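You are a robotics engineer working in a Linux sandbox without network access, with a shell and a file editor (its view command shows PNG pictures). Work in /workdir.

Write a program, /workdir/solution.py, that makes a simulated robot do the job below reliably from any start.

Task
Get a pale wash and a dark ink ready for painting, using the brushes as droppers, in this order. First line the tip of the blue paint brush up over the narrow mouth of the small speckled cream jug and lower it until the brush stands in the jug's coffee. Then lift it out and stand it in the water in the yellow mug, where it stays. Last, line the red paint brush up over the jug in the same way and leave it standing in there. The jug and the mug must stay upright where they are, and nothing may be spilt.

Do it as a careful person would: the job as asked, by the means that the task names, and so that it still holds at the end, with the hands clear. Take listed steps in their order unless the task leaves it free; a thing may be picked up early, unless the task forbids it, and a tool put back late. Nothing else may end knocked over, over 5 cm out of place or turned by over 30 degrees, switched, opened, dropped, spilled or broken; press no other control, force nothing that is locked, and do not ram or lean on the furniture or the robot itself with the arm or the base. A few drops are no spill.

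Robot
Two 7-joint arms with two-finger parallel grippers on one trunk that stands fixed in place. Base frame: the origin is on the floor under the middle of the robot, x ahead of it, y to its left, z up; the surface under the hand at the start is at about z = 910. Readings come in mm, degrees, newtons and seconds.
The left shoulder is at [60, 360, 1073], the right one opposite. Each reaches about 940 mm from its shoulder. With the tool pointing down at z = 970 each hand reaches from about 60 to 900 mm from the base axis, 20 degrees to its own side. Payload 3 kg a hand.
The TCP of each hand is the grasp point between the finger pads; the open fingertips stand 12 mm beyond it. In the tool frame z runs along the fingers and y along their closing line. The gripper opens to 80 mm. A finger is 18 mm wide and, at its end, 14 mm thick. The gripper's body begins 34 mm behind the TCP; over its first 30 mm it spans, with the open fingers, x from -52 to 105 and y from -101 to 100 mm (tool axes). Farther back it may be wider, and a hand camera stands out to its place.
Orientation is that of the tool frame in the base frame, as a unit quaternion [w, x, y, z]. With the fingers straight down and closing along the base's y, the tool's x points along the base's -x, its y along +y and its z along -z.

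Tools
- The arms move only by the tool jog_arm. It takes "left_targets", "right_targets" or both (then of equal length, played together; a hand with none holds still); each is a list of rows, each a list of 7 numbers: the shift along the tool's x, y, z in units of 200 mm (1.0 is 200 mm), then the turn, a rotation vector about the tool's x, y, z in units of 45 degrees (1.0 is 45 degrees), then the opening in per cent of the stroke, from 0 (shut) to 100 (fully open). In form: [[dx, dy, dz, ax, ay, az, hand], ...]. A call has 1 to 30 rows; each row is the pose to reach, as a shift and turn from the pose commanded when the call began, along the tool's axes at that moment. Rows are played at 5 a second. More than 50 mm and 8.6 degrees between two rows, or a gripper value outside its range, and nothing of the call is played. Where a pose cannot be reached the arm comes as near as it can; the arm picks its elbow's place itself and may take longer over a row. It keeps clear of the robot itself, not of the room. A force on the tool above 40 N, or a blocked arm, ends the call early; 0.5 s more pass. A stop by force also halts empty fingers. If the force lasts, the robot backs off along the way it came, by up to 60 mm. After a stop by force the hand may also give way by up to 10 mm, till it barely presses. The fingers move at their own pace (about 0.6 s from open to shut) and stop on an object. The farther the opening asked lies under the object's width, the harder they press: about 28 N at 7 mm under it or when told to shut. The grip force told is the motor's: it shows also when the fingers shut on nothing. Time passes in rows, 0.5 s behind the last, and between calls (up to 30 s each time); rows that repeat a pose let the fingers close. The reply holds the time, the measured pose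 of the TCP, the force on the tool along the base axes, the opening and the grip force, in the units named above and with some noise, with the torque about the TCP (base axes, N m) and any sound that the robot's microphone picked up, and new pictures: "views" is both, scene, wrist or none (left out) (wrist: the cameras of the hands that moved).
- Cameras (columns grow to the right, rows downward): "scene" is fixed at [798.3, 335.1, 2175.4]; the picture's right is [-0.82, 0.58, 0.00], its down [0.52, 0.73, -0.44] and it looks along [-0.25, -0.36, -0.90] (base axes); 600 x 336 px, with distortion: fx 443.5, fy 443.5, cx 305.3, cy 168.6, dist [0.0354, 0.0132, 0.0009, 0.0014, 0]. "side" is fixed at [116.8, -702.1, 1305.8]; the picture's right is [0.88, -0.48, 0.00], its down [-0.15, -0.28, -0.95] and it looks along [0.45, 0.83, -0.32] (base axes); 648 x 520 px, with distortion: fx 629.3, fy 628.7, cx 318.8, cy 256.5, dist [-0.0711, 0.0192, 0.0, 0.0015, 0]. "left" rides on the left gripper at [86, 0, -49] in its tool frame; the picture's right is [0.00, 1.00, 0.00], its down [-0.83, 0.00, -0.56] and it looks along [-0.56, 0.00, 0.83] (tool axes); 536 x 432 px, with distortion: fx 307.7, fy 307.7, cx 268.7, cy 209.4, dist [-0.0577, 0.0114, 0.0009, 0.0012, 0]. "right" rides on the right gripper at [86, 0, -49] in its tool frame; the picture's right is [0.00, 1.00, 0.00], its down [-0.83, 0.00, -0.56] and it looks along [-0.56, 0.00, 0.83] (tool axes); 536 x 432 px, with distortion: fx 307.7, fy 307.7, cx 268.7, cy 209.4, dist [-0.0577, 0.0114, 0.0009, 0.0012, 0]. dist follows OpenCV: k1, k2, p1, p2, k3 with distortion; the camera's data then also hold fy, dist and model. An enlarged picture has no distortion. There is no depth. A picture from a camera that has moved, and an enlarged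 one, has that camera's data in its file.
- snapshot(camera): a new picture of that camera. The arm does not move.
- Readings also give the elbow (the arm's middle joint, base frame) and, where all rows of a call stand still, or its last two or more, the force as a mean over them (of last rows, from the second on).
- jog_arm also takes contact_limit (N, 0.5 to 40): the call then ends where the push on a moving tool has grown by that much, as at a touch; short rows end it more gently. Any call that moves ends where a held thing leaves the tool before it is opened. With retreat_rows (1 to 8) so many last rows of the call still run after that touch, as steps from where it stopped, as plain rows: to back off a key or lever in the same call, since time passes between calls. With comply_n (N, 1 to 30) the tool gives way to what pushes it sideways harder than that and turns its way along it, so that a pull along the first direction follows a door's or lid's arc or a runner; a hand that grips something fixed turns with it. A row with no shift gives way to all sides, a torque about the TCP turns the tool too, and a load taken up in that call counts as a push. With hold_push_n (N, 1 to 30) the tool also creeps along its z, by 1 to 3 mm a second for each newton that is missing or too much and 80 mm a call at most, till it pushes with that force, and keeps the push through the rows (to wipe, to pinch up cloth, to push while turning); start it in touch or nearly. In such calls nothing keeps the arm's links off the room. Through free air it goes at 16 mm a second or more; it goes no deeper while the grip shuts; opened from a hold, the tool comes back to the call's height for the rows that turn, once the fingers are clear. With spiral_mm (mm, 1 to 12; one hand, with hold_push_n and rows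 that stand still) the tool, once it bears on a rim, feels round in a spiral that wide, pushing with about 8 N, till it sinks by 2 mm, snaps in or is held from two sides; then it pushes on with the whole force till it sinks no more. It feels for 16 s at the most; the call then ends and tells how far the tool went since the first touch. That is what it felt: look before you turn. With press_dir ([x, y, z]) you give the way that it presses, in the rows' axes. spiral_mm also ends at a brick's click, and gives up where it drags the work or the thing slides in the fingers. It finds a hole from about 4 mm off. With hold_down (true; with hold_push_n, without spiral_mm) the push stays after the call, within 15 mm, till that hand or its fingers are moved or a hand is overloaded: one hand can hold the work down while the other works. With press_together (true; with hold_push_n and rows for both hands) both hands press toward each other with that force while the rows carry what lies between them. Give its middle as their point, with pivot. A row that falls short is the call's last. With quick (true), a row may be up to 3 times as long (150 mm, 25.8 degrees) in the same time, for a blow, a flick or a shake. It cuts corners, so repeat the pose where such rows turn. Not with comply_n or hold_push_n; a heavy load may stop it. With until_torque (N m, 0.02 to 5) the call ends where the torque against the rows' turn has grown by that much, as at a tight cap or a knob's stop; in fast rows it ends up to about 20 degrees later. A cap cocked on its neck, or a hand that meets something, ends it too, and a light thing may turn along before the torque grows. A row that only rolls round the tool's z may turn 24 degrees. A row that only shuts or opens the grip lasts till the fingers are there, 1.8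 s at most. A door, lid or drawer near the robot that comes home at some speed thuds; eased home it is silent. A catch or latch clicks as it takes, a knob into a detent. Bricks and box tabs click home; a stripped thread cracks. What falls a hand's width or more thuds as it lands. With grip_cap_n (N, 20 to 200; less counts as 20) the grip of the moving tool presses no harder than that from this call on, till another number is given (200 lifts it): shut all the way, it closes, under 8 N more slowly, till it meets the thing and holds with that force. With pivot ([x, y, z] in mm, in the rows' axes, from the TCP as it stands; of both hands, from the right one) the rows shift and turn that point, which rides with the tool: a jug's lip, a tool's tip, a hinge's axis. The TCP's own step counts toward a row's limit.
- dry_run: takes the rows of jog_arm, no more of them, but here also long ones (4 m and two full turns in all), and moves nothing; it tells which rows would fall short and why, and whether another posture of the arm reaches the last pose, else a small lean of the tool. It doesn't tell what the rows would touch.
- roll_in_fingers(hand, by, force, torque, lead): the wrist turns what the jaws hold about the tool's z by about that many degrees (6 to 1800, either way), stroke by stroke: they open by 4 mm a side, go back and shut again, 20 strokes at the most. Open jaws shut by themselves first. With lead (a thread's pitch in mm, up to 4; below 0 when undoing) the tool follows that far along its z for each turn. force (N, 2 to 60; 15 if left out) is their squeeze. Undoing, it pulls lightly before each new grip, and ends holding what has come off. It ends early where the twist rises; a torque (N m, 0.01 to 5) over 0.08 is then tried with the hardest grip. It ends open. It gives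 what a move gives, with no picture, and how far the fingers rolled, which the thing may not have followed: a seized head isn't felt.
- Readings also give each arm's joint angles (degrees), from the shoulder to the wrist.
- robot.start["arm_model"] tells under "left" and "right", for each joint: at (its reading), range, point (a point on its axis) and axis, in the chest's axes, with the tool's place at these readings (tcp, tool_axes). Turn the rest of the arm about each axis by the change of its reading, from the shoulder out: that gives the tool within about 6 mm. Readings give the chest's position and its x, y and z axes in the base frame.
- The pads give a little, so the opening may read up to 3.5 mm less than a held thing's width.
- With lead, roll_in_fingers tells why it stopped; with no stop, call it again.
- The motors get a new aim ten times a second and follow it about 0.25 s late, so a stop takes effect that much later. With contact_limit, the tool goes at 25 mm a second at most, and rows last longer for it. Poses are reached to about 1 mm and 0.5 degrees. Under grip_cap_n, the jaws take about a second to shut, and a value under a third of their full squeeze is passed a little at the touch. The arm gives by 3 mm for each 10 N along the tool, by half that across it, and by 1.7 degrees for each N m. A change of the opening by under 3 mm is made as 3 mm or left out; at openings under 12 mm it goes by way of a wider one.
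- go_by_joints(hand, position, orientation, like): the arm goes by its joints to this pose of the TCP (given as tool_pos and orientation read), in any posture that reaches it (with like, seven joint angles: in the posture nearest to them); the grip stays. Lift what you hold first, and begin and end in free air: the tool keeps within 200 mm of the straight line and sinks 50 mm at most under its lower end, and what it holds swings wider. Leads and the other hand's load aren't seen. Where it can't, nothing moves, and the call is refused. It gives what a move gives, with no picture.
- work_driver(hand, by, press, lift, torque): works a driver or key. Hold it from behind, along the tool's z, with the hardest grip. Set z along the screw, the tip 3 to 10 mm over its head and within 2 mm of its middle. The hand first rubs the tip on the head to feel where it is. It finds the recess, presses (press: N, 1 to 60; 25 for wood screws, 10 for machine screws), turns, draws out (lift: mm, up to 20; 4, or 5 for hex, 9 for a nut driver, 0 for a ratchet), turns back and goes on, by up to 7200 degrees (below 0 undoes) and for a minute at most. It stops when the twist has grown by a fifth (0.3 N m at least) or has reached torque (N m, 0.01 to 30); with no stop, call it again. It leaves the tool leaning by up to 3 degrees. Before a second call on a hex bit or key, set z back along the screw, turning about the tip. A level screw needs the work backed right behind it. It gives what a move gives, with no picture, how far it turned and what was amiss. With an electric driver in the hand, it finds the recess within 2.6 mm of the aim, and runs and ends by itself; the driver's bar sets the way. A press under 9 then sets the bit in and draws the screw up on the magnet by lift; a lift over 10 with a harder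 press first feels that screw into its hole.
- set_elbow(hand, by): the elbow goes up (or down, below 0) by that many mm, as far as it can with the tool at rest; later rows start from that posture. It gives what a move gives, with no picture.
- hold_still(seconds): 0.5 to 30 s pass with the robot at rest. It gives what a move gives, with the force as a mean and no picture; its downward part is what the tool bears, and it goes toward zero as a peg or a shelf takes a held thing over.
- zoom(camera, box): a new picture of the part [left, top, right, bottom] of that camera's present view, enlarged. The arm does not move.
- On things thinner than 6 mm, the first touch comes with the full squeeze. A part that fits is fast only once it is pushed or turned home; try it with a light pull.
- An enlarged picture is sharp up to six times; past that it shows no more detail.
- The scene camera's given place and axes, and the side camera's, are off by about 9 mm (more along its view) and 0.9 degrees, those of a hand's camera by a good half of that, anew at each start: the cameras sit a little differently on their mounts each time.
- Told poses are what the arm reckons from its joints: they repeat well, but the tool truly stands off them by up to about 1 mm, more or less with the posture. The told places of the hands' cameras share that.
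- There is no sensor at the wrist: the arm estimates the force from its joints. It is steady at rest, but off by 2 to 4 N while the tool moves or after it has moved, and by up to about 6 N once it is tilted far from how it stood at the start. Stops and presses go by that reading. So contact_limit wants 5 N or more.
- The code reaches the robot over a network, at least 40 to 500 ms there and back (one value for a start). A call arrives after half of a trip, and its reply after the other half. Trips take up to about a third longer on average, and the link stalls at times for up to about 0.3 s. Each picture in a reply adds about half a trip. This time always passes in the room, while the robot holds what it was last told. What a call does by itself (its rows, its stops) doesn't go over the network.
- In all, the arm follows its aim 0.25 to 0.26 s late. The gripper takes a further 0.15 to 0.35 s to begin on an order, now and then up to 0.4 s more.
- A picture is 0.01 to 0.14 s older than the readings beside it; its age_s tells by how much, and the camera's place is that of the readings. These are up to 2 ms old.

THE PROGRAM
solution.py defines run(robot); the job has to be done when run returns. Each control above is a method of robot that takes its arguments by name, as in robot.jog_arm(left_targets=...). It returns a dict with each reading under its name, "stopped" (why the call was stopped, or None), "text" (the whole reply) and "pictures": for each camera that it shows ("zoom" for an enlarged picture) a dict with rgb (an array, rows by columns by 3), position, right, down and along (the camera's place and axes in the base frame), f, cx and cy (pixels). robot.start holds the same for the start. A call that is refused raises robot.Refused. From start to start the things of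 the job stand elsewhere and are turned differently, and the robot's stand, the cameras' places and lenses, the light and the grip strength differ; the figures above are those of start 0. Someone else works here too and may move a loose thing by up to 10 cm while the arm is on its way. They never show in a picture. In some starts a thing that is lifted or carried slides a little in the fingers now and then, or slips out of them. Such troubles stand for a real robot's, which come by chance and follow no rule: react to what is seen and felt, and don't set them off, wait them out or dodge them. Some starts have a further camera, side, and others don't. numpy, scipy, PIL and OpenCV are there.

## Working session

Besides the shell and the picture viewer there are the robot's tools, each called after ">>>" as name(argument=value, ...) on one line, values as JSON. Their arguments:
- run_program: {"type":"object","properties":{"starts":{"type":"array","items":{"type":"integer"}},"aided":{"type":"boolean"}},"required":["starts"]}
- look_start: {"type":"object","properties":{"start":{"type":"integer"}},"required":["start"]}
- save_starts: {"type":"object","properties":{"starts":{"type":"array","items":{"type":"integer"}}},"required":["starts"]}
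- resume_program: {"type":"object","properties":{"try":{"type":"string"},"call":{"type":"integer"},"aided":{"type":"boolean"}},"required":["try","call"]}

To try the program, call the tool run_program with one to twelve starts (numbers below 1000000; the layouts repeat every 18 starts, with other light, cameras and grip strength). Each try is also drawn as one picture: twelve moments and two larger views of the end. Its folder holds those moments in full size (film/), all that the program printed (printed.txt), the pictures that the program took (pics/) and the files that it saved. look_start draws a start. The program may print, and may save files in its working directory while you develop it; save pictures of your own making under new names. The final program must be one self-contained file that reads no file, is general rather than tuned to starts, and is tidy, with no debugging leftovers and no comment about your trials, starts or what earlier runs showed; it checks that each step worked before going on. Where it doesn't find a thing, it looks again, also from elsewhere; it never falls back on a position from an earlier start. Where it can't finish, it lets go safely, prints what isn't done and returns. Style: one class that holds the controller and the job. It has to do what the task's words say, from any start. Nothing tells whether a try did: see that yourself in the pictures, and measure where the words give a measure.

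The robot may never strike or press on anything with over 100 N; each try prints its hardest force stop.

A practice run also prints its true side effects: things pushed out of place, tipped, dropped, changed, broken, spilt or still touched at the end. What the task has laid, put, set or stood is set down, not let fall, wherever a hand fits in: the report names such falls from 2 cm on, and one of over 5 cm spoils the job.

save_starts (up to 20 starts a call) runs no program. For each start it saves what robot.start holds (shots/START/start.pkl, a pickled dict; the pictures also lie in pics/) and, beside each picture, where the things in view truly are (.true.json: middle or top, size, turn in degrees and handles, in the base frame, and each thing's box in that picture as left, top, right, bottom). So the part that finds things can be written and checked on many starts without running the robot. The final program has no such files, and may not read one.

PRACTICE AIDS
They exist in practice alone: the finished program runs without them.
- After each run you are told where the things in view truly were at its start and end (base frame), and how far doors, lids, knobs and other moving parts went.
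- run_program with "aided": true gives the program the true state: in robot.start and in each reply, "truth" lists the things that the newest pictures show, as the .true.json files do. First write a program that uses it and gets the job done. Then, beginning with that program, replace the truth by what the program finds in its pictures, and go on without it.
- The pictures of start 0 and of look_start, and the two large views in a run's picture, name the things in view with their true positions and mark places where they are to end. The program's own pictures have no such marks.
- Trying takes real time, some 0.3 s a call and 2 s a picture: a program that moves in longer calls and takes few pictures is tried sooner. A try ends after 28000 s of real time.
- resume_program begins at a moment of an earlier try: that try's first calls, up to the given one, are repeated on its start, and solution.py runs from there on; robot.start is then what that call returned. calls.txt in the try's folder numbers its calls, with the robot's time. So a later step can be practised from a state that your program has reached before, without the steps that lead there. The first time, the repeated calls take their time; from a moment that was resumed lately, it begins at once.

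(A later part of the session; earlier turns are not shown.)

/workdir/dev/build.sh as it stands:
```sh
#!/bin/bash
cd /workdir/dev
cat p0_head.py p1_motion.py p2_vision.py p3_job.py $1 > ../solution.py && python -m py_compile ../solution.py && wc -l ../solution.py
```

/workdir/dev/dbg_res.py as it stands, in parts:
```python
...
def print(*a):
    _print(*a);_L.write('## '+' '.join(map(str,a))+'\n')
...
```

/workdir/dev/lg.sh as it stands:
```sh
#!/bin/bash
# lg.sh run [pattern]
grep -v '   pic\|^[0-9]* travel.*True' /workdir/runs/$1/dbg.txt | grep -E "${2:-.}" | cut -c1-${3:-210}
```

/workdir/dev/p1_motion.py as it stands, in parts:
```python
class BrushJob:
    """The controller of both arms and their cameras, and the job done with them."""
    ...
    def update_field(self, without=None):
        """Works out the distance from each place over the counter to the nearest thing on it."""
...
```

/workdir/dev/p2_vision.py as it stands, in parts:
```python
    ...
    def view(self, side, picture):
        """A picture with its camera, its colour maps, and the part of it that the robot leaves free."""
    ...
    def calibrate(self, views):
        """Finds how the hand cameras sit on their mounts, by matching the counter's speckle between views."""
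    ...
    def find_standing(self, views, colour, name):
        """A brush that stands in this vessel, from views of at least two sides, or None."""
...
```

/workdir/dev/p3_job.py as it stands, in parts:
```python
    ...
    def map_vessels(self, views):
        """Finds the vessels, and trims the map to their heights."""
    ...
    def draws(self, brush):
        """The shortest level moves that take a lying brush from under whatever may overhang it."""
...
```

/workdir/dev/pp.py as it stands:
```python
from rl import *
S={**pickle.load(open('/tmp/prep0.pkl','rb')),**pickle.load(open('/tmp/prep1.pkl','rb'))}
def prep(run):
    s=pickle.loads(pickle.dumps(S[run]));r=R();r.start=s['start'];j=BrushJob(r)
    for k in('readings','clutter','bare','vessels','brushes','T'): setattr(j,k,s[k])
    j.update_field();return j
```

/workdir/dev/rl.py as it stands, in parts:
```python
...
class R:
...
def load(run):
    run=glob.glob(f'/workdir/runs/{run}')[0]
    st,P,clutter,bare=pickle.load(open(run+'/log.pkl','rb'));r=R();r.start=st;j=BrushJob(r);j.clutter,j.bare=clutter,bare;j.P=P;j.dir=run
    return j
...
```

>>> resume_program(try="017_start8007", call=99)

```text
start 8007: the program ran to its end; ended at 298 s after 54 calls; force stops 0; side effects: none; picture: runs/020_start8007/film.png
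truly, at the start (base frame, mm): paint brush middle [829.0, -77.0, 913.0], turned 157.0 degrees; small coffee jug middle [578.0, -11.0, 950.0], turned 20.0 degrees; mug middle [716.0, 129.0, 957.0], turned 48.0 degrees; paint brush middle [615.0, -155.0, 913.0], turned -116.0 degrees; kettle lid middle [936.0, 144.0, 1125.0], turned to -0.0 degrees (shut 0.0, open 82.0); kettle switch middle [862.0, 62.0, 948.0], turned to 0.0 degrees (shut 0.0, open 14.0); kettle middle [945.0, 117.0, 1024.0], turned -70.0 degrees; kettle base middle [934.0, 147.0, 921.0], turned -70.0 degrees
truly, at the end (base frame, mm): paint brush middle [702.0, 138.0, 992.0], turned 94.0 degrees; small coffee jug middle [578.0, -11.0, 950.0], turned 20.0 degrees; mug middle [716.0, 129.0, 957.0], turned 48.0 degrees; paint brush middle [557.0, 5.0, 998.0], turned 106.0 degrees; kettle lid middle [936.0, 144.0, 1125.0], turned to -0.0 degrees (shut 0.0, open 82.0)
truly, parts that move: kettle lid turns from 0 (shut) to 82 (open) degrees: -0 at the start, -0 to -0 on the way, -0 at the end; kettle switch turns from 0 (shut) to 14 (open) degrees: 0 at the start, 0 to 0 on the way, 0 at the end; tap spout turns from 0 (shut) to 60 (open) degrees: 0 at the start, 0 to 0 on the way, 0 at the end; top sink unit drawer slides from 0 (shut) to 475 (open) mm: 0 at the start, 0 to 0 on the way, 0 at the end; second sink unit drawer slides from 0 (shut) to 475 (open) mm: 0 at the start, 0 to 0 on the way, 0 at the end; desk fan vanes turns from 0 (shut) to 180 (open) degrees: 0 at the start, 0 to 0 on the way, 0 at the end
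start keys ['chest position', 'chest axes', 'arm_model'] 191.3
red True
```

```bash
cd /workdir/dev; ./lg.sh 019_start1000 'survey|plan|##|nudge|take\(|slide|grip|STOP|SOUND' 260 | head -28; echo ==; ./lg.sh 020_start8007 'survey|plan|##|nudge|take\(|slide|grip|STOP|SOUND' 260 | head -14
```

```text
## start keys ['chest position', 'chest axes', 'arm_model'] 67.5
102 survey() -> None jug:{centre=[632. -32. 910.] mapped=True} mug:{centre=[576. 156. 910.] mapped=True} blue:{tip=[848.4  34.3 913.5] vessel=None axis=[-32.8  94.5   0. ]} red:{tip=[ 559.  -221.6  913.5] vessel=None axis=[-28.5  95.9   0. ]} left:[-1.9  3.1 -
plan none
plan none
plan gap 18.0 {side=left total=0.62 skew=35 draw=[-66.1 -22.9   0. ] slant=0.00 hold=(1, 15, 150) q=[ 28.  34. -20.  78.  20.  57. -33.]}
110 grip(left 34.00) -> 34.00 
120 slide(left [1] 25) -> True at [799.4 176.4 939.5] err [-0.2 -0.4  0. ] F [-0.5, -1.0, -1.5] 
123 slide(left [1] 10) -> True at [799.1 175.4 925. ] err [0.1 0.6 0.5] F [-0.2, -1.0, -1.8] 
124 slide(left [1]) -> True at [799.9 176.4 926.1] err [-0.7 -0.4 -0.6] F [0.2, -1.6, -1.1] 
## Nudging the blue brush out of a tight spot.
128 slide(left [1]) -> True at [732.6 152.2 925.1] err [0.5 0.9 0.4] F [-1.3, -0.2, -0.2] 
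131 slide(left [2]) -> True at [ 732.   152.8 1053.2] err [1.1 0.3 0.3] F [-0.3, -1.2, -1.5] 
131 nudge({side=left total=0.62 skew=35 draw=[-66.1 -22.9   0. ] slant=0.00 hold=(1, 15, 150) q=[ 28.  34. -20.  78.  20.  57. -33.]} blue) -> None 
131 take(blue jug) -> False 
158 survey() -> None jug:{centre=[633. -32. 910.] mapped=True} mug:{centre=[576. 156. 910.] mapped=True} blue:{tip=[879.9  57.  913.5] vessel=None axis=[-79.4  60.8   0. ]} red:{tip=[ 559.5 -221.6  913.5] vessel=None axis=[-28.4  95.9   0. ]} left:[-0.2  2.  -
plan gap 18.0 {side=left total=2.83 skew=0 draw=[-30.4 -39.7   3. ] slant=0.00 hold=(1, 20, 120) q=[ 16.  30.   1.  85.   9.  47. -26.]}
165 grip(left 34.00) -> 34.00 
174 slide(left [1] 25) -> True at [784.8 130.4 939.5] err [-0.2 -0.4  0.5] F [-3.0, -1.7, -1.4] 
177 slide(left [1] 10) -> True at [784.3 130.1 925.6] err [ 0.3 -0.1  0.4] F [-0.3, -0.9, -0.9] 
178 slide(left [1]) -> True at [784.3 130.1 925.6] err [ 0.3 -0.1  0.4] F [-1.0, -0.1, -1.9] 
181 grip(left 0) -> 4.40 
185 slide(left [3]) -> True at [ 754.8   90.6 1057.1] err [-0.6 -0.3 -0.1] F [-1.4, -0.7, -3.7] 
186 take(blue jug) -> True 
198 slide(left [1]) -> True at [ 635.9  -20.3 1157.9] err [0.3 0.3 0.1] F [0.6, 1.3, -2.7] 
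202 slide(left [1]) -> True at [ 636.7  -18.  1157.5] err [-0.4 -0.1 -0.5] F [0.9, 2.5, -3.0] 
207 slide(left [1]) -> True at [ 635.5  -19.  1117.8] err [ 0.7 -0.3  0.3] F [0.9, 2.9, -1.9] 
210 slide(left [1]) -> True at [ 636.6  -18.8 1093.4] err [-0.3  0.1  0.6] F [1.4, 2.7, -2.2] 
215 slide(left [1]) -> True at [ 635.8  -18.6 1044.3] err [-0.  -0.3 -0.2] F [2.8, 1.4, -2.8] 
==
## start keys ['chest position', 'chest axes', 'arm_model'] 191.3
226 survey() -> None jug:{centre=[565. -16. 910.] mapped=True} mug:{centre=[704. 117. 910.] mapped=True} blue:{tip=[704.3  80.4 916. ] vessel=mug axis=[-4.  59.5 80.3]} red:{tip=[613.8   7.4 913.5] vessel=None axis=[-39.8 -91.8   0. ]} left:[-6.1 -4.1  9.   0.
plan gap 18.0 {side=right total=2.51 skew=0 draw=[ 27.5 -11.9   3. ] slant=0.00 hold=(1, 20, 120) q=[ 33.  -2.  -8. 128.  20.  41. -56.]}
232 grip(right 34.00) -> 34.10 
241 slide(right [1] 25) -> True at [ 566.1 -102.6  940.3] err [ 0.  -0.1 -0.3] F [-1.7, 0.4, 0.9] 
245 slide(right [1] 10) -> True at [ 566.4 -102.7  925.3] err [-0.3 -0.   0.7] F [-0.5, 0.4, 0.4] 
246 slide(right [1]) -> True at [ 566.2 -102.7  926.6] err [-0.1 -0.  -0.6] F [0.4, 0.9, 0.7] 
248 grip(right 0) -> 4.20 
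252 slide(right [3]) -> True at [ 593.6 -114.2 1056.7] err [ 0.  -0.4  0.3] F [-0.6, 0.1, 0.6] 
253 take(red jug) -> True 
264 slide(right [1]) -> True at [ 568.1  -27.9 1158.1] err [ 0.1 -0.1 -0.1] F [1.1, 2.2, 0.1] 
267 slide(right [1]) -> True at [ 565.9  -29.8 1161.5] err [-0.4  0.4  0. ] F [0.2, 1.1, -0.3] 
272 slide(right [1]) -> True at [ 564.2  -29.5 1122.6] err [ 0.2  0.1 -0. ] F [-0.2, 0.6, 1.4] 
276 slide(right [1]) -> True at [ 564.3  -29.7 1098.3] err [0.8 0.3 0.3] F [-0.6, 1.6, 0.9] 
```

View /workdir/runs/019_start1000/film.png

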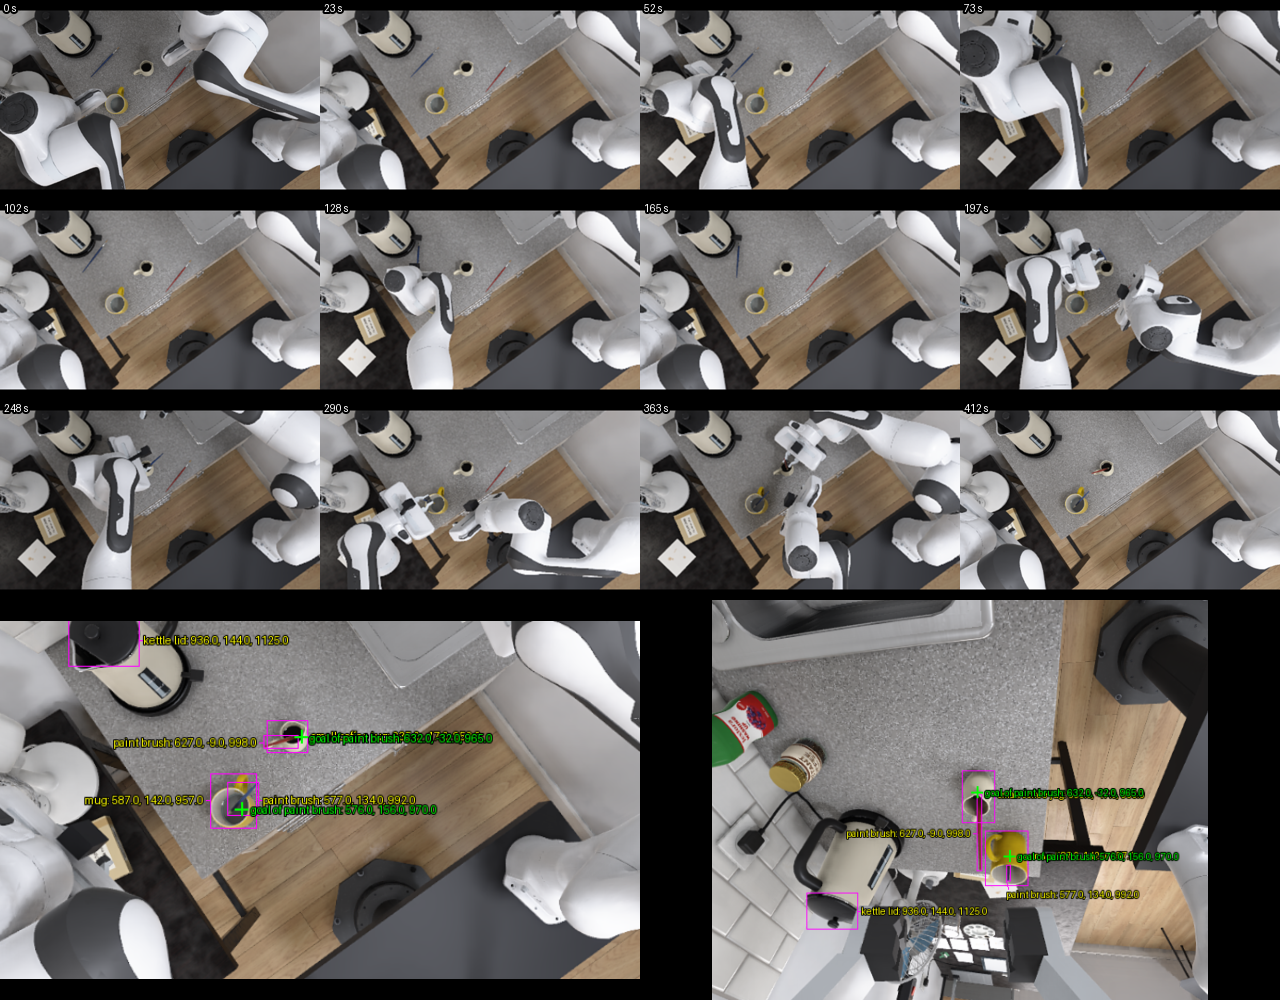

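```bash
cd /workdir/dev; mkdir -p bak3 && cp p?_*.py bak3/; cat /tmp/n[01].txt | grep -o 'draws[0-9]' | sort | uniq -c; cat /tmp/n[01].txt | grep draws0 | cut -c1-120 | head -12; python - <<'E'
# the unmoved layouts: is a needless draw planned, or none at all?
import sys;sys.path.insert(0,'.')
from pp import *
out=[]
for run in sorted(S):
    j=prep(run)
    for c,b in list(j.brushes.items()):
        j.update_field(without=c);d=j.draws(b)
        if len(d)!=1 or d.any(): out.append((run[-7:],c,np.linalg.norm(d,axis=1).round().tolist()))
print(len(S),out)
E
```

```text
   2231 draws1
    156 draws3
36 [('start19', 'red', [15.0, 15.0, 15.0]), ('start37', 'red', [15.0, 15.0, 15.0])]
```

```bash
cd /workdir/dev && ./build.sh && cd .. && awk 'length>120' solution.py | wc -l; grep -nE 'open\(|pickle|truth|dbg|import ' solution.py; grep -c '^class ' solution.py; python -m pyflakes solution.py 2>&1 | head; python - <<'E'
import re
s=open('/workdir/solution.py').read()
print('unused:',[n for n in re.findall(r'def (\w+)',s)+re.findall(r'^([A-Z_]+) =',s,re.M) if len(re.findall(r'\b'+n+r'\b',s))<2])
E
md5sum solution.py
```

```text
1275 ../solution.py
0
7:import itertools
8:from types import SimpleNamespace as Record
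10:import cv2
11:import numpy as np
12:from scipy import ndimage, optimize
13:from scipy.spatial.transform import Rotation
1
python3.13: No module named pyflakes
unused: ['__init__']
7b20d8c9167f9acc82745e6588b1a038  solution.py
```

>>> run_program(starts=[20000,20001,20002,20003,20004,20005,20006,20007,20008,20009,20010,20011])

```text
start 20000: the program ran to its end; ended at 333 s after 173 calls; force stops 0; side effects: none; picture: runs/021_start20000/film.png
truly, at the start (base frame, mm): paint brush middle [797.0, -35.0, 913.0], turned 93.0 degrees; small coffee jug middle [689.0, -18.0, 950.0], turned -94.0 degrees; mug middle [680.0, 180.0, 957.0], turned -52.0 degrees; paint brush middle [658.0, -231.0, 914.0], turned -129.0 degrees; kettle lid middle [936.0, 144.0, 1125.0], turned to -0.0 degrees (shut 0.0, open 82.0); kettle switch middle [862.0, 62.0, 948.0], turned to 0.0 degrees (shut 0.0, open 14.0)
truly, at the end (base frame, mm): paint brush middle [674.0, 216.0, 992.0], turned 91.0 degrees; small coffee jug middle [689.0, -18.0, 950.0], turned -94.0 degrees; mug middle [680.0, 180.0, 957.0], turned -52.0 degrees; paint brush middle [690.0, 23.0, 997.0], turned 103.0 degrees; kettle lid middle [936.0, 144.0, 1125.0], turned to -0.0 degrees (shut 0.0, open 82.0)
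truly, parts that move: kettle lid turns from 0 (shut) to 82 (open) degrees: -0 at the start, -0 to -0 on the way, -0 at the end; kettle switch turns from 0 (shut) to 14 (open) degrees: 0 at the start, 0 to 0 on the way, 0 at the end; top sink unit drawer slides from 0 (shut) to 475 (open) mm: 0 at the start, 0 to 0 on the way, 0 at the end; second sink unit drawer slides from 0 (shut) to 475 (open) mm: 0 at the start, 0 to 0 on the way, 0 at the end; desk fan vanes turns from 0 (shut) to 180 (open) degrees: 0 at the start, 0 to 0 on the way, 0 at the end
Laying the blue brush down to take it anew.
The blue brush stands in the jug.
The blue brush stands in the mug.
The red brush stands in the jug.

start 20001: the program ran to its end; ended at 236 s after 142 calls; force stops 0; side effects: none; picture: runs/021_start20001/film.png
truly, at the start (base frame, mm): paint brush middle [560.0, -99.0, 913.0], turned 164.0 degrees; small coffee jug middle [564.0, 74.0, 950.0], turned 33.0 degrees; mug middle [616.0, 228.0, 957.0], turned 59.0 degrees; paint brush middle [725.0, -225.0, 914.0], turned -53.0 degrees; kettle lid middle [886.0, 144.0, 1125.0], turned to -0.0 degrees (shut 0.0, open 82.0); kettle switch middle [812.0, 62.0, 948.0], turned to 0.0 degrees (shut 0.0, open 14.0); kettle middle [895.0, 117.0, 1024.0], turned -70.0 degrees; kettle base middle [884.0, 147.0, 921.0], turned -70.0 degrees
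truly, at the end (base frame, mm): paint brush middle [602.0, 234.0, 992.0], turned 109.0 degrees; small coffee jug middle [564.0, 74.0, 950.0], turned 33.0 degrees; mug middle [616.0, 228.0, 957.0], turned 59.0 degrees; paint brush middle [532.0, 77.0, 998.0], turned 151.0 degrees; kettle lid middle [886.0, 144.0, 1125.0], turned to -0.0 degrees (shut 0.0, open 82.0); tap spout middle [920.0, -536.0, 1182.0], turned to 0.0 degrees (shut 0.0, open 60.0)
truly, parts that move: kettle lid turns from 0 (shut) to 82 (open) degrees: -0 at the start, -0 to -0 on the way, -0 at the end; kettle switch turns from 0 (shut) to 14 (open) degrees: 0 at the start, 0 to 0 on the way, 0 at the end; tap spout turns from 0 (shut) to 60 (open) degrees: 0 at the start, 0 to 0 on the way, 0 at the end; top sink unit drawer slides from 0 (shut) to 475 (open) mm: 0 at the start, 0 to 0 on the way, 0 at the end; second sink unit drawer slides from 0 (shut) to 475 (open) mm: 0 at the start, 0 to 0 on the way, 0 at the end; desk fan vanes turns from 0 (shut) to 180 (open) degrees: 0 at the start, 0 to 0 on the way, 0 at the end
The blue brush stands in the jug.
The blue brush stands in the mug.
The red brush stands in the jug.

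start 20002: the program ran to its end; ended at 298 s after 169 calls; force stops 0; side effects: none; picture: runs/021_start20002/film.png
truly, at the start (base frame, mm): paint brush middle [640.0, 17.0, 913.0], turned 146.0 degrees; small coffee jug middle [482.0, 53.0, 950.0], turned -96.0 degrees; mug middle [683.0, 168.0, 957.0], turned -49.0 degrees; paint brush middle [596.0, -141.0, 913.0], turned -27.0 degrees; kettle lid middle [886.0, 144.0, 1125.0], turned to -0.0 degrees (shut 0.0, open 82.0); lid middle [930.0, -110.0, 999.0], turned -100.0 degrees
truly, at the end (base frame, mm): paint brush middle [675.0, 204.0, 992.0], turned 75.0 degrees; small coffee jug middle [482.0, 53.0, 950.0], turned -97.0 degrees; mug middle [683.0, 168.0, 957.0], turned -49.0 degrees; paint brush middle [465.0, 79.0, 998.0], turned 152.0 degrees; kettle lid middle [886.0, 144.0, 1125.0], turned to -0.0 degrees (shut 0.0, open 82.0)
truly, parts that move: kettle lid turns from 0 (shut) to 82 (open) degrees: -0 at the start, -0 to -0 on the way, -0 at the end; tap spout turns from 0 (shut) to 60 (open) degrees: 0 at the start, 0 to 0 on the way, 0 at the end; kettle switch turns from 0 (shut) to 14 (open) degrees: 0 at the start, 0 to 0 on the way, 0 at the end; top sink unit drawer slides from 0 (shut) to 475 (open) mm: 0 at the start, 0 to 0 on the way, 0 at the end; second sink unit drawer slides from 0 (shut) to 475 (open) mm: 0 at the start, 0 to 0 on the way, 0 at the end; third sink unit drawer slides from 0 (shut) to 475 (open) mm: 0 at the start, 0 to 0 on the way, 0 at the end; desk fan vanes turns from 0 (shut) to 180 (open) degrees: 0 at the start, 0 to 0 on the way, 0 at the end
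The blue brush or a vessel is not where it was.
The blue brush stands in the jug.
The blue brush stands in the mug.
The red brush stands in the jug.

start 20003: the program ran to its end; ended at 362 s after 222 calls; force stops 0; side effects: none; picture: runs/021_start20003/film.png
truly, at the start (base frame, mm): paint brush middle [810.0, -153.0, 913.0], turned -60.0 degrees; small coffee jug middle [517.0, -47.0, 950.0], turned 125.0 degrees; mug middle [548.0, 202.0, 957.0], turned -110.0 degrees; paint brush middle [688.0, -172.0, 913.0], turned -64.0 degrees; kettle lid middle [886.0, 94.0, 1125.0], turned to -0.0 degrees (shut 0.0, open 82.0)
truly, at the end (base frame, mm): paint brush middle [542.0, 237.0, 992.0], turned 138.0 degrees; small coffee jug middle [517.0, -47.0, 950.0], turned 125.0 degrees; mug middle [548.0, 202.0, 957.0], turned -110.0 degrees; paint brush middle [541.0, -81.0, 996.0], turned -58.0 degrees; kettle lid middle [886.0, 94.0, 1125.0], turned to -0.0 degrees (shut 0.0, open 82.0)
truly, parts that move: kettle lid turns from 0 (shut) to 82 (open) degrees: -0 at the start, -0 to -0 on the way, -0 at the end; desk fan vanes turns from 0 (shut) to 180 (open) degrees: 0 at the start, 0 to 0 on the way, 0 at the end; kettle switch turns from 0 (shut) to 14 (open) degrees: 0 at the start, 0 to 0 on the way, 0 at the end; tap spout turns from 0 (shut) to 60 (open) degrees: 0 at the start, 0 to 0 on the way, 0 at the end; top sink unit drawer slides from 0 (shut) to 475 (open) mm: 0 at the start, 0 to 0 on the way, 0 at the end; second sink unit drawer slides from 0 (shut) to 475 (open) mm: 0 at the start, 0 to 0 on the way, 0 at the end
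Laying the blue brush down to take it anew.
The blue brush stands in the jug.
The blue brush could not be lined up with the mug.
The blue brush stands in the mug.
The red brush or a vessel is not where it was.
The red brush stands in the jug.

start 20004: the program ran to its end; ended at 241 s after 140 calls; force stops 0; side effects: none; picture: runs/021_start20004/film.png
truly, at the start (base frame, mm): paint brush middle [520.0, 187.0, 913.0], turned 103.0 degrees; small coffee jug middle [619.0, 22.0, 950.0], turned 172.0 degrees; mug middle [681.0, 128.0, 957.0], turned 5.0 degrees; paint brush middle [565.0, -263.0, 913.0], turned 166.0 degrees; lid middle [930.0, -110.0, 999.0], turned -100.0 degrees; kettle lid middle [886.0, 144.0, 1125.0], turned to -0.0 degrees (shut 0.0, open 82.0); coffee jar middle [930.0, -110.0, 956.0], turned -100.0 degrees; washing-up liquid middle [990.0, -210.0, 1022.0], turned -85.0 degrees; tap spout middle [920.0, -536.0, 1182.0], turned to 0.0 degrees (shut 0.0, open 60.0); kettle switch middle [812.0, 62.0, 948.0], turned to 0.0 degrees (shut 0.0, open 14.0)
truly, at the end (base frame, mm): paint brush middle [674.0, 146.0, 991.0], turned 59.0 degrees; small coffee jug middle [619.0, 22.0, 950.0], turned 172.0 degrees; mug middle [681.0, 128.0, 957.0], turned 5.0 degrees; paint brush middle [622.0, 39.0, 998.0], turned 123.0 degrees; kettle lid middle [886.0, 144.0, 1125.0], turned to -0.0 degrees (shut 0.0, open 82.0); tap spout middle [920.0, -536.0, 1182.0], turned to 0.0 degrees (shut 0.0, open 60.0)
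truly, parts that move: kettle lid turns from 0 (shut) to 82 (open) degrees: -0 at the start, -0 to -0 on the way, -0 at the end; tap spout turns from 0 (shut) to 60 (open) degrees: 0 at the start, 0 to 0 on the way, 0 at the end; kettle switch turns from 0 (shut) to 14 (open) degrees: 0 at the start, 0 to 0 on the way, 0 at the end; top sink unit drawer slides from 0 (shut) to 475 (open) mm: 0 at the start, 0 to 0 on the way, 0 at the end; second sink unit drawer slides from 0 (shut) to 475 (open) mm: 0 at the start, 0 to 0 on the way, 0 at the end; desk fan vanes turns from 0 (shut) to 180 (open) degrees: 0 at the start, 0 to 0 on the way, 0 at the end
The blue brush stands in the jug.
The blue brush stands in the mug.
The red brush stands in the jug.

start 20005: the program ran to its end; ended at 247 s after 143 calls; force stops 0; side effects: none; picture: runs/021_start20005/film.png
truly, at the start (base frame, mm): paint brush middle [668.0, 83.0, 913.0], turned 95.0 degrees; small coffee jug middle [555.0, -63.0, 950.0], turned -106.0 degrees; mug middle [682.0, 241.0, 957.0], turned 0.0 degrees; paint brush middle [738.0, -114.0, 913.0], turned -141.0 degrees; kettle lid middle [886.0, 144.0, 1125.0], turned to -0.0 degrees (shut 0.0, open 82.0); desk fan vanes middle [853.0, 542.0, 1015.0], turned to 0.0 degrees (shut 0.0, open 180.0); kettle middle [895.0, 117.0, 1024.0], turned -70.0 degrees; kettle switch middle [812.0, 62.0, 948.0], turned to 0.0 degrees (shut 0.0, open 14.0); lid middle [930.0, -110.0, 999.0], turned -100.0 degrees
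truly, at the end (base frame, mm): paint brush middle [667.0, 263.0, 992.0], turned 90.0 degrees; small coffee jug middle [555.0, -63.0, 950.0], turned -106.0 degrees; mug middle [682.0, 241.0, 957.0], turned 0.0 degrees; paint brush middle [545.0, -31.0, 998.0], turned 134.0 degrees; kettle lid middle [886.0, 144.0, 1125.0], turned to -0.0 degrees (shut 0.0, open 82.0); tap spout middle [920.0, -535.0, 1182.0], turned to 0.0 degrees (shut 0.0, open 60.0)
truly, parts that move: kettle lid turns from 0 (shut) to 82 (open) degrees: -0 at the start, -0 to -0 on the way, -0 at the end; desk fan vanes turns from 0 (shut) to 180 (open) degrees: 0 at the start, 0 to 0 on the way, 0 at the end; kettle switch turns from 0 (shut) to 14 (open) degrees: 0 at the start, 0 to 0 on the way, 0 at the end; tap spout turns from 0 (shut) to 60 (open) degrees: 0 at the start, 0 to 0 on the way, 0 at the end; top sink unit drawer slides from 0 (shut) to 475 (open) mm: 0 at the start, 0 to 0 on the way, 0 at the end; second sink unit drawer slides from 0 (shut) to 475 (open) mm: 0 at the start, 0 to 0 on the way, 0 at the end; third sink unit drawer slides from 0 (shut) to 475 (open) mm: 0 at the start, 0 to 0 on the way, 0 at the end; desk fan speed dial turns from 0 (shut) to 120 (open) degrees: 0 at the start, 0 to 0 on the way, 0 at the end
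The blue brush stands in the jug.
The blue brush stands in the mug.
The red brush stands in the jug.

start 20006: the program ran to its end; ended at 287 s after 171 calls; force stops 0; side effects: none; picture: runs/021_start20006/film.png
truly, at the start (base frame, mm): paint brush middle [699.0, -202.0, 913.0], turned -129.0 degrees; small coffee jug middle [750.0, -11.0, 950.0], turned -99.0 degrees; mug middle [708.0, 242.0, 957.0], turned -77.0 degrees; paint brush middle [860.0, -171.0, 913.0], turned -105.0 degrees
truly, at the end (base frame, mm): paint brush middle [713.0, 280.0, 992.0], turned 57.0 degrees; small coffee jug middle [750.0, -12.0, 950.0], turned -99.0 degrees; mug middle [708.0, 242.0, 957.0], turned -77.0 degrees; paint brush middle [750.0, 27.0, 997.0], turned 101.0 degrees; kettle lid middle [936.0, 144.0, 1125.0], turned to -0.0 degrees (shut 0.0, open 82.0)
truly, parts that move: kettle lid turns from 0 (shut) to 82 (open) degrees: -0 at the start, -0 to -0 on the way, -0 at the end; kettle switch turns from 0 (shut) to 14 (open) degrees: 0 at the start, 0 to 0 on the way, 0 at the end; top sink unit drawer slides from 0 (shut) to 475 (open) mm: 0 at the start, 0 to 0 on the way, 0 at the end; tap spout turns from 0 (shut) to 60 (open) degrees: 0 at the start, 0 to 0 on the way, 0 at the end; second sink unit drawer slides from 0 (shut) to 475 (open) mm: 0 at the start, 0 to 0 on the way, 0 at the end; desk fan vanes turns from 0 (shut) to 180 (open) degrees: 0 at the start, 0 to 0 on the way, 0 at the end; tap lever turns from 0 (shut) to 40 (open) degrees: 0 at the start, 0 to 0 on the way, 0 at the end
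The blue brush or a vessel is not where it was.
The blue brush stands in the jug.
The blue brush stands in the mug.
The red brush stands in the jug.

start 20007: the program ran to its end; ended at 296 s after 175 calls; force stops 0; side effects: none; picture: runs/021_start20007/film.png
truly, at the start (base frame, mm): paint brush middle [695.0, 153.0, 913.0], turned 69.0 degrees; small coffee jug middle [488.0, -8.0, 950.0], turned 38.0 degrees; mug middle [575.0, 257.0, 957.0], turned -13.0 degrees; paint brush middle [695.0, -79.0, 913.0], turned -115.0 degrees; kettle lid middle [886.0, 144.0, 1125.0], turned to -0.0 degrees (shut 0.0, open 82.0); kettle switch middle [812.0, 62.0, 948.0], turned to 0.0 degrees (shut 0.0, open 14.0); kettle middle [895.0, 117.0, 1024.0], turned -70.0 degrees
truly, at the end (base frame, mm): paint brush middle [541.0, 275.0, 992.0], turned 147.0 degrees; small coffee jug middle [488.0, -8.0, 950.0], turned 39.0 degrees; mug middle [575.0, 257.0, 957.0], turned -13.0 degrees; paint brush middle [457.0, -6.0, 998.0], turned 150.0 degrees; kettle lid middle [886.0, 144.0, 1125.0], turned to -0.0 degrees (shut 0.0, open 82.0)
truly, parts that move: kettle lid turns from 0 (shut) to 82 (open) degrees: -0 at the start, -0 to -0 on the way, -0 at the end; kettle switch turns from 0 (shut) to 14 (open) degrees: 0 at the start, 0 to 0 on the way, 0 at the end; tap spout turns from 0 (shut) to 60 (open) degrees: 0 at the start, 0 to 0 on the way, 0 at the end; top sink unit drawer slides from 0 (shut) to 475 (open) mm: 0 at the start, 0 to 0 on the way, 0 at the end; second sink unit drawer slides from 0 (shut) to 475 (open) mm: 0 at the start, 0 to 0 on the way, 0 at the end; third sink unit drawer slides from 0 (shut) to 475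 (open) mm: 0 at the start, 0 to 0 on the way, 0 at the end; desk fan vanes turns from 0 (shut) to 180 (open) degrees: 0 at the start, 0 to 0 on the way, 0 at the end
Laying the blue brush down to take it anew.
The blue brush stands in the jug.
The blue brush stands in the mug.
The red brush stands in the jug.

start 20008: the program ran to its end; ended at 245 s after 143 calls; force stops 0; side effects: none; picture: runs/021_start20008/film.png
truly, at the start (base frame, mm): paint brush middle [771.0, 99.0, 913.0], turned 102.0 degrees; small coffee jug middle [634.0, -17.0, 950.0], turned 80.0 degrees; mug middle [587.0, 142.0, 957.0], turned -51.0 degrees; paint brush middle [533.0, -130.0, 913.0], turned 107.0 degrees
truly, at the end (base frame, mm): paint brush middle [580.0, 178.0, 991.0], turned 76.0 degrees; small coffee jug middle [634.0, -17.0, 950.0], turned 81.0 degrees; mug middle [587.0, 142.0, 957.0], turned -51.0 degrees; paint brush middle [626.0, -10.0, 998.0], turned 105.0 degrees; kettle lid middle [936.0, 144.0, 1125.0], turned to -0.0 degrees (shut 0.0, open 82.0)
truly, parts that move: kettle lid turns from 0 (shut) to 82 (open) degrees: -0 at the start, -0 to -0 on the way, -0 at the end; kettle switch turns from 0 (shut) to 14 (open) degrees: 0 at the start, 0 to 0 on the way, 0 at the end; top sink unit drawer slides from 0 (shut) to 475 (open) mm: 0 at the start, 0 to 0 on the way, 0 at the end; desk fan vanes turns from 0 (shut) to 180 (open) degrees: 0 at the start, 0 to 0 on the way, 0 at the end; second sink unit drawer slides from 0 (shut) to 475 (open) mm: 0 at the start, 0 to 0 on the way, 0 at the end; tap spout turns from 0 (shut) to 60 (open) degrees: 0 at the start, 0 to 0 on the way, 0 at the end
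The blue brush stands in the jug.
The blue brush stands in the mug.
The red brush stands in the jug.

start 20009: the program ran to its end; ended at 319 s after 163 calls; force stops 0; side effects: none; picture: runs/021_start20009/film.png
truly, at the start (base frame, mm): paint brush middle [498.0, -17.0, 913.0], turned -90.0 degrees; small coffee jug middle [666.0, -57.0, 950.0], turned 71.0 degrees; mug middle [680.0, 161.0, 957.0], turned -133.0 degrees; paint brush middle [605.0, -272.0, 913.0], turned -28.0 degrees
truly, at the end (base frame, mm): paint brush middle [689.0, 196.0, 992.0], turned 91.0 degrees; small coffee jug middle [666.0, -57.0, 950.0], turned 71.0 degrees; mug middle [680.0, 161.0, 957.0], turned -133.0 degrees; paint brush middle [650.0, -51.0, 998.0], turned 119.0 degrees; kettle lid middle [886.0, 94.0, 1125.0], turned to -0.0 degrees (shut 0.0, open 82.0)
truly, parts that move: kettle lid turns from 0 (shut) to 82 (open) degrees: -0 at the start, -0 to -0 on the way, -0 at the end; kettle switch turns from 0 (shut) to 14 (open) degrees: 0 at the start, 0 to 0 on the way, 0 at the end; top sink unit drawer slides from 0 (shut) to 475 (open) mm: 0 at the start, 0 to 0 on the way, 0 at the end; second sink unit drawer slides from 0 (shut) to 475 (open) mm: 0 at the start, 0 to 0 on the way, 0 at the end; tap spout turns from 0 (shut) to 60 (open) degrees: 0 at the start, 0 to 0 on the way, 0 at the end; desk fan vanes turns from 0 (shut) to 180 (open) degrees: 0 at the start, 0 to 0 on the way, 0 at the end
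The blue brush stands in the jug.
The blue brush stands in the mug.
The red brush or a vessel is not where it was.
The red brush stands in the jug.

start 20010: the program ran to its end; ended at 251 s after 142 calls; force stops 0; side effects: none; picture: runs/021_start20010/film.png
truly, at the start (base frame, mm): paint brush middle [721.0, 102.0, 913.0], turned -88.0 degrees; small coffee jug middle [543.0, -4.0, 950.0], turned -72.0 degrees; mug middle [611.0, 253.0, 957.0], turned 20.0 degrees; paint brush middle [820.0, -154.0, 913.0], turned 97.0 degrees
truly, at the end (base frame, mm): paint brush middle [581.0, 265.0, 992.0], turned 131.0 degrees; small coffee jug middle [544.0, -4.0, 950.0], turned -72.0 degrees; mug middle [611.0, 253.0, 957.0], turned 20.0 degrees; paint brush middle [543.0, 33.0, 1006.0], turned 76.0 degrees; kettle lid middle [936.0, 144.0, 1125.0], turned to -0.0 degrees (shut 0.0, open 82.0)
truly, parts that move: kettle lid turns from 0 (shut) to 82 (open) degrees: -0 at the start, -0 to -0 on the way, -0 at the end; kettle switch turns from 0 (shut) to 14 (open) degrees: 0 at the start, 0 to 0 on the way, 0 at the end; top sink unit drawer slides from 0 (shut) to 475 (open) mm: 0 at the start, 0 to 0 on the way, 0 at the end; second sink unit drawer slides from 0 (shut) to 475 (open) mm: 0 at the start, 0 to 0 on the way, 0 at the end; third sink unit drawer slides from 0 (shut) to 475 (open) mm: 0 at the start, 0 to 0 on the way, 0 at the end; desk fan vanes turns from 0 (shut) to 180 (open) degrees: 0 at the start, 0 to 0 on the way, 0 at the end; tap spout turns from 0 (shut) to 60 (open) degrees: 0 at the start, 0 to 0 on the way, 0 at the end
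The blue brush stands in the jug.
The blue brush stands in the mug.
The red brush stands in the jug.

start 20011: the program ran to its end; ended at 290 s after 168 calls; force stops 0; side effects: none; picture: runs/021_start20011/film.png
truly, at the start (base frame, mm): paint brush middle [621.0, -128.0, 913.0], turned -147.0 degrees; small coffee jug middle [696.0, 64.0, 950.0], turned -92.0 degrees; mug middle [659.0, 177.0, 957.0], turned -2.0 degrees; paint brush middle [821.0, -201.0, 914.0], turned -98.0 degrees; tap spout middle [920.0, -535.0, 1182.0], turned to 0.0 degrees (shut 0.0, open 60.0); kettle lid middle [886.0, 144.0, 1125.0], turned to -0.0 degrees (shut 0.0, open 82.0)
truly, at the end (base frame, mm): paint brush middle [643.0, 210.0, 1005.0], turned 72.0 degrees; small coffee jug middle [696.0, 64.0, 950.0], turned -92.0 degrees; mug middle [659.0, 178.0, 957.0], turned -2.0 degrees; paint brush middle [717.0, 87.0, 1007.0], turned 15.0 degrees; kettle lid middle [886.0, 144.0, 1125.0], turned to -0.0 degrees (shut 0.0, open 82.0)
truly, parts that move: tap spout turns from 0 (shut) to 60 (open) degrees: 0 at the start, 0 to 0 on the way, 0 at the end; kettle lid turns from 0 (shut) to 82 (open) degrees: -0 at the start, -0 to -0 on the way, -0 at the end; kettle switch turns from 0 (shut) to 14 (open) degrees: 0 at the start, 0 to 0 on the way, 0 at the end; top sink unit drawer slides from 0 (shut) to 475 (open) mm: 0 at the start, 0 to 0 on the way, 0 at the end; second sink unit drawer slides from 0 (shut) to 475 (open) mm: 0 at the start, 0 to 0 on the way, 0 at the end; desk fan vanes turns from 0 (shut) to 180 (open) degrees: 0 at the start, 0 to 0 on the way, 0 at the end
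The blue brush stands in the jug.
The blue brush stands in the mug.
The red brush or a vessel is not where it was.
The red brush stands in the jug.
```

```bash
cd /workdir/dev && cat ends.py && python ends.py '021_*'; ls ../runs/021_start20011 ../runs/021_start20011/film; ls ../runs/021_start20011/pics | tail -24 | tr '\n' ' '
```

```text
import sys,glob,cv2,numpy as np,json,os
ims=[]
for d in sorted(glob.glob(f'/workdir/runs/{sys.argv[1]}')):
    fs=sorted(glob.glob(d+'/pics/*_left.png'))
    im=cv2.imread(fs[-2]);cv2.putText(im,os.path.basename(d),(5,25),0,.9,(0,255,255),2);ims.append(im)
while len(ims)%4: ims.append(0*ims[0])
cv2.imwrite('/tmp/a.png',cv2.resize(np.vstack([np.hstack(ims[i:i+4]) for i in range(0,len(ims),4)]),None,fx=.75,fy=.75,interpolation=cv2.INTER_AREA))
../runs/021_start20011:
calls.txt
film
film.png
pics
printed.txt
solution.py

../runs/021_start20011/film:
00_0s.png
01_17s.png
02_39s.png
03_59s.png
04_75s.png
05_95s.png
06_123s.png
07_149s.png
08_180s.png
09_216s.png
10_257s.png
11_290s.png
169_left.json 169_left.png 172_left.json 172_left.png 179_right.json 179_right.png 180_left.json 180_left.png 184_left.json 184_left.png 185_right.json 185_right.png 187_left.json 187_left.png 189_left.json 189_left.png 192_left.json 192_left.png 195_right.json 195_right.png 197_right.json 197_right.png 199_right.json 199_right.png 
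```

View /tmp/a.png

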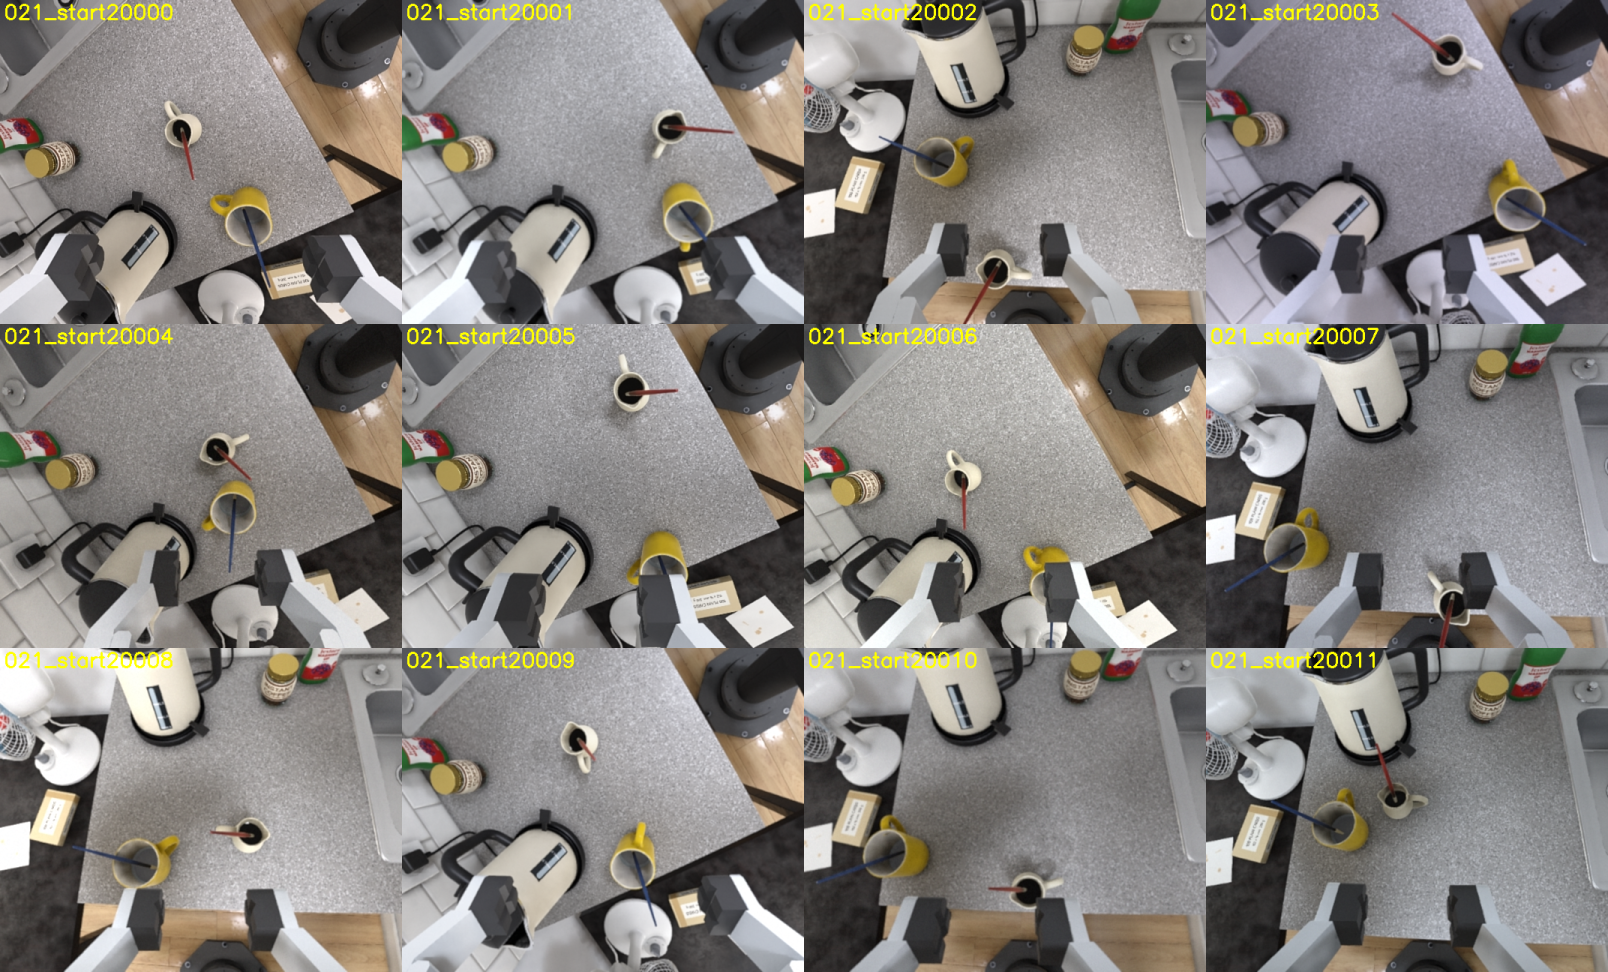

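```bash
cd /workdir/dev && cat > t_tip.py <<'E'
# height of the brushes' tips at the end, triangulated from the last survey's pictures
from rl import *
from PIL import Image
st=pickle.load(open('/workdir/runs/017_start1000/log.pkl','rb'))[0]
for run in sys.argv[1:]:
    d=glob.glob(f'/workdir/runs/{run}')[0];r=R();r.start=st;j=BrushJob(r);views=[]
    for f in sorted(glob.glob(d+'/pics/*_left.png')+glob.glob(d+'/pics/*_right.png'))[-8:]:
        m=json.load(open(f[:-3]+'json'));m['rgb']=np.array(Image.open(f).convert('RGB'));side='left' if 'left' in f[-9:] else 'right'
        j.balls=lambda *a,**k:np.array([[0,0,-9e3,1.]]);j.pose=lambda s:(np.array([0,0,-9e3]),np.eye(3))
        views.append(j.view(side,m))
    j.calibrate(views);j.map_vessels(views)
    for c,n in(('blue','mug'),('red','jug')):
        b=j.find_standing(views,c,n);print(run,c,'lean %.0f deg'%np.degrees(np.arccos(b.axis[2])),'middle if the tip is on the floor',b.tip+92.5*b.axis)
E
python t_tip.py 021_start20010 021_start20011 2>&1 | tail -6; awk '{print $1,$2,$4}' ../runs/021_start20003/calls.txt | sed -n 84,140p | tr '\n' ';'; ls ../runs/021_start20003/pics/*.png | xargs -n1 basename | sed -n 28,66p | tr '\n' ' '
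```

```text
021_start20010 blue lean 37 deg middle if the tip is on the floor [581.4 262.7 990.3]
021_start20010 red lean 16 deg middle if the tip is on the floor [ 542.6   31.8 1004.1]
021_start20011 blue lean 18 deg middle if the tip is on the floor [ 641.6  210.3 1003.8]
021_start20011 red lean 13 deg middle if the tip is on the floor [ 716.1   87.2 1004.9]
84 148.1 go_by_joints;85 152.0 go_by_joints;86 155.0 jog_arm;87 157.8 go_by_joints;88 159.4 go_by_joints;89 159.4 snapshot;90 159.5 snapshot;91 162.2 jog_arm;92 162.3 snapshot;93 162.6 snapshot;94 165.9 jog_arm;95 166.7 jog_arm;96 168.7 jog_arm;97 173.1 jog_arm;98 174.2 hold_still;99 175.6 go_by_joints;100 177.8 go_by_joints;101 179.3 go_by_joints;102 180.6 go_by_joints;103 182.5 go_by_joints;104 184.3 go_by_joints;105 185.1 jog_arm;106 185.1 snapshot;107 186.2 hold_still;108 187.2 jog_arm;109 188.3 hold_still;110 190.4 go_by_joints;111 192.5 go_by_joints;112 192.6 snapshot;113 192.7 snapshot;114 194.8 go_by_joints;115 194.9 snapshot;116 200.2 go_by_joints;117 200.3 snapshot;118 201.9 go_by_joints;119 204.5 go_by_joints;120 204.6 snapshot;121 207.3 go_by_joints;122 210.3 hold_still;123 211.2 go_by_joints;124 213.1 go_by_joints;125 214.9 go_by_joints;126 215.7 jog_arm;127 215.7 snapshot;128 216.9 hold_still;129 217.9 jog_arm;130 218.0 snapshot;131 219.1 hold_still;132 220.7 jog_arm;133 220.8 snapshot;134 221.9 hold_still;135 223.6 jog_arm;136 223.6 snapshot;137 224.8 hold_still;138 228.0 jog_arm;139 231.5 jog_arm;140 233.2 jog_arm;076_left.png 088_left.png 092_left.png 095_left.png 102_right.png 103_left.png 110_left.png 111_right.png 114_left.png 115_right.png 130_right.png 137_left.png 138_right.png 140_right.png 142_right.png 146_right.png 154_right.png 157_right.png 160_right.png 163_right.png 170_left.png 171_right.png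 178_right.png 179_left.png 181_right.png 182_left.png 186_left.png 187_right.png 189_left.png 191_left.png 193_left.png 197_right.png 199_right.png 201_right.png 206_right.png 207_left.png 209_right.png 210_left.png 224_left.png 
```

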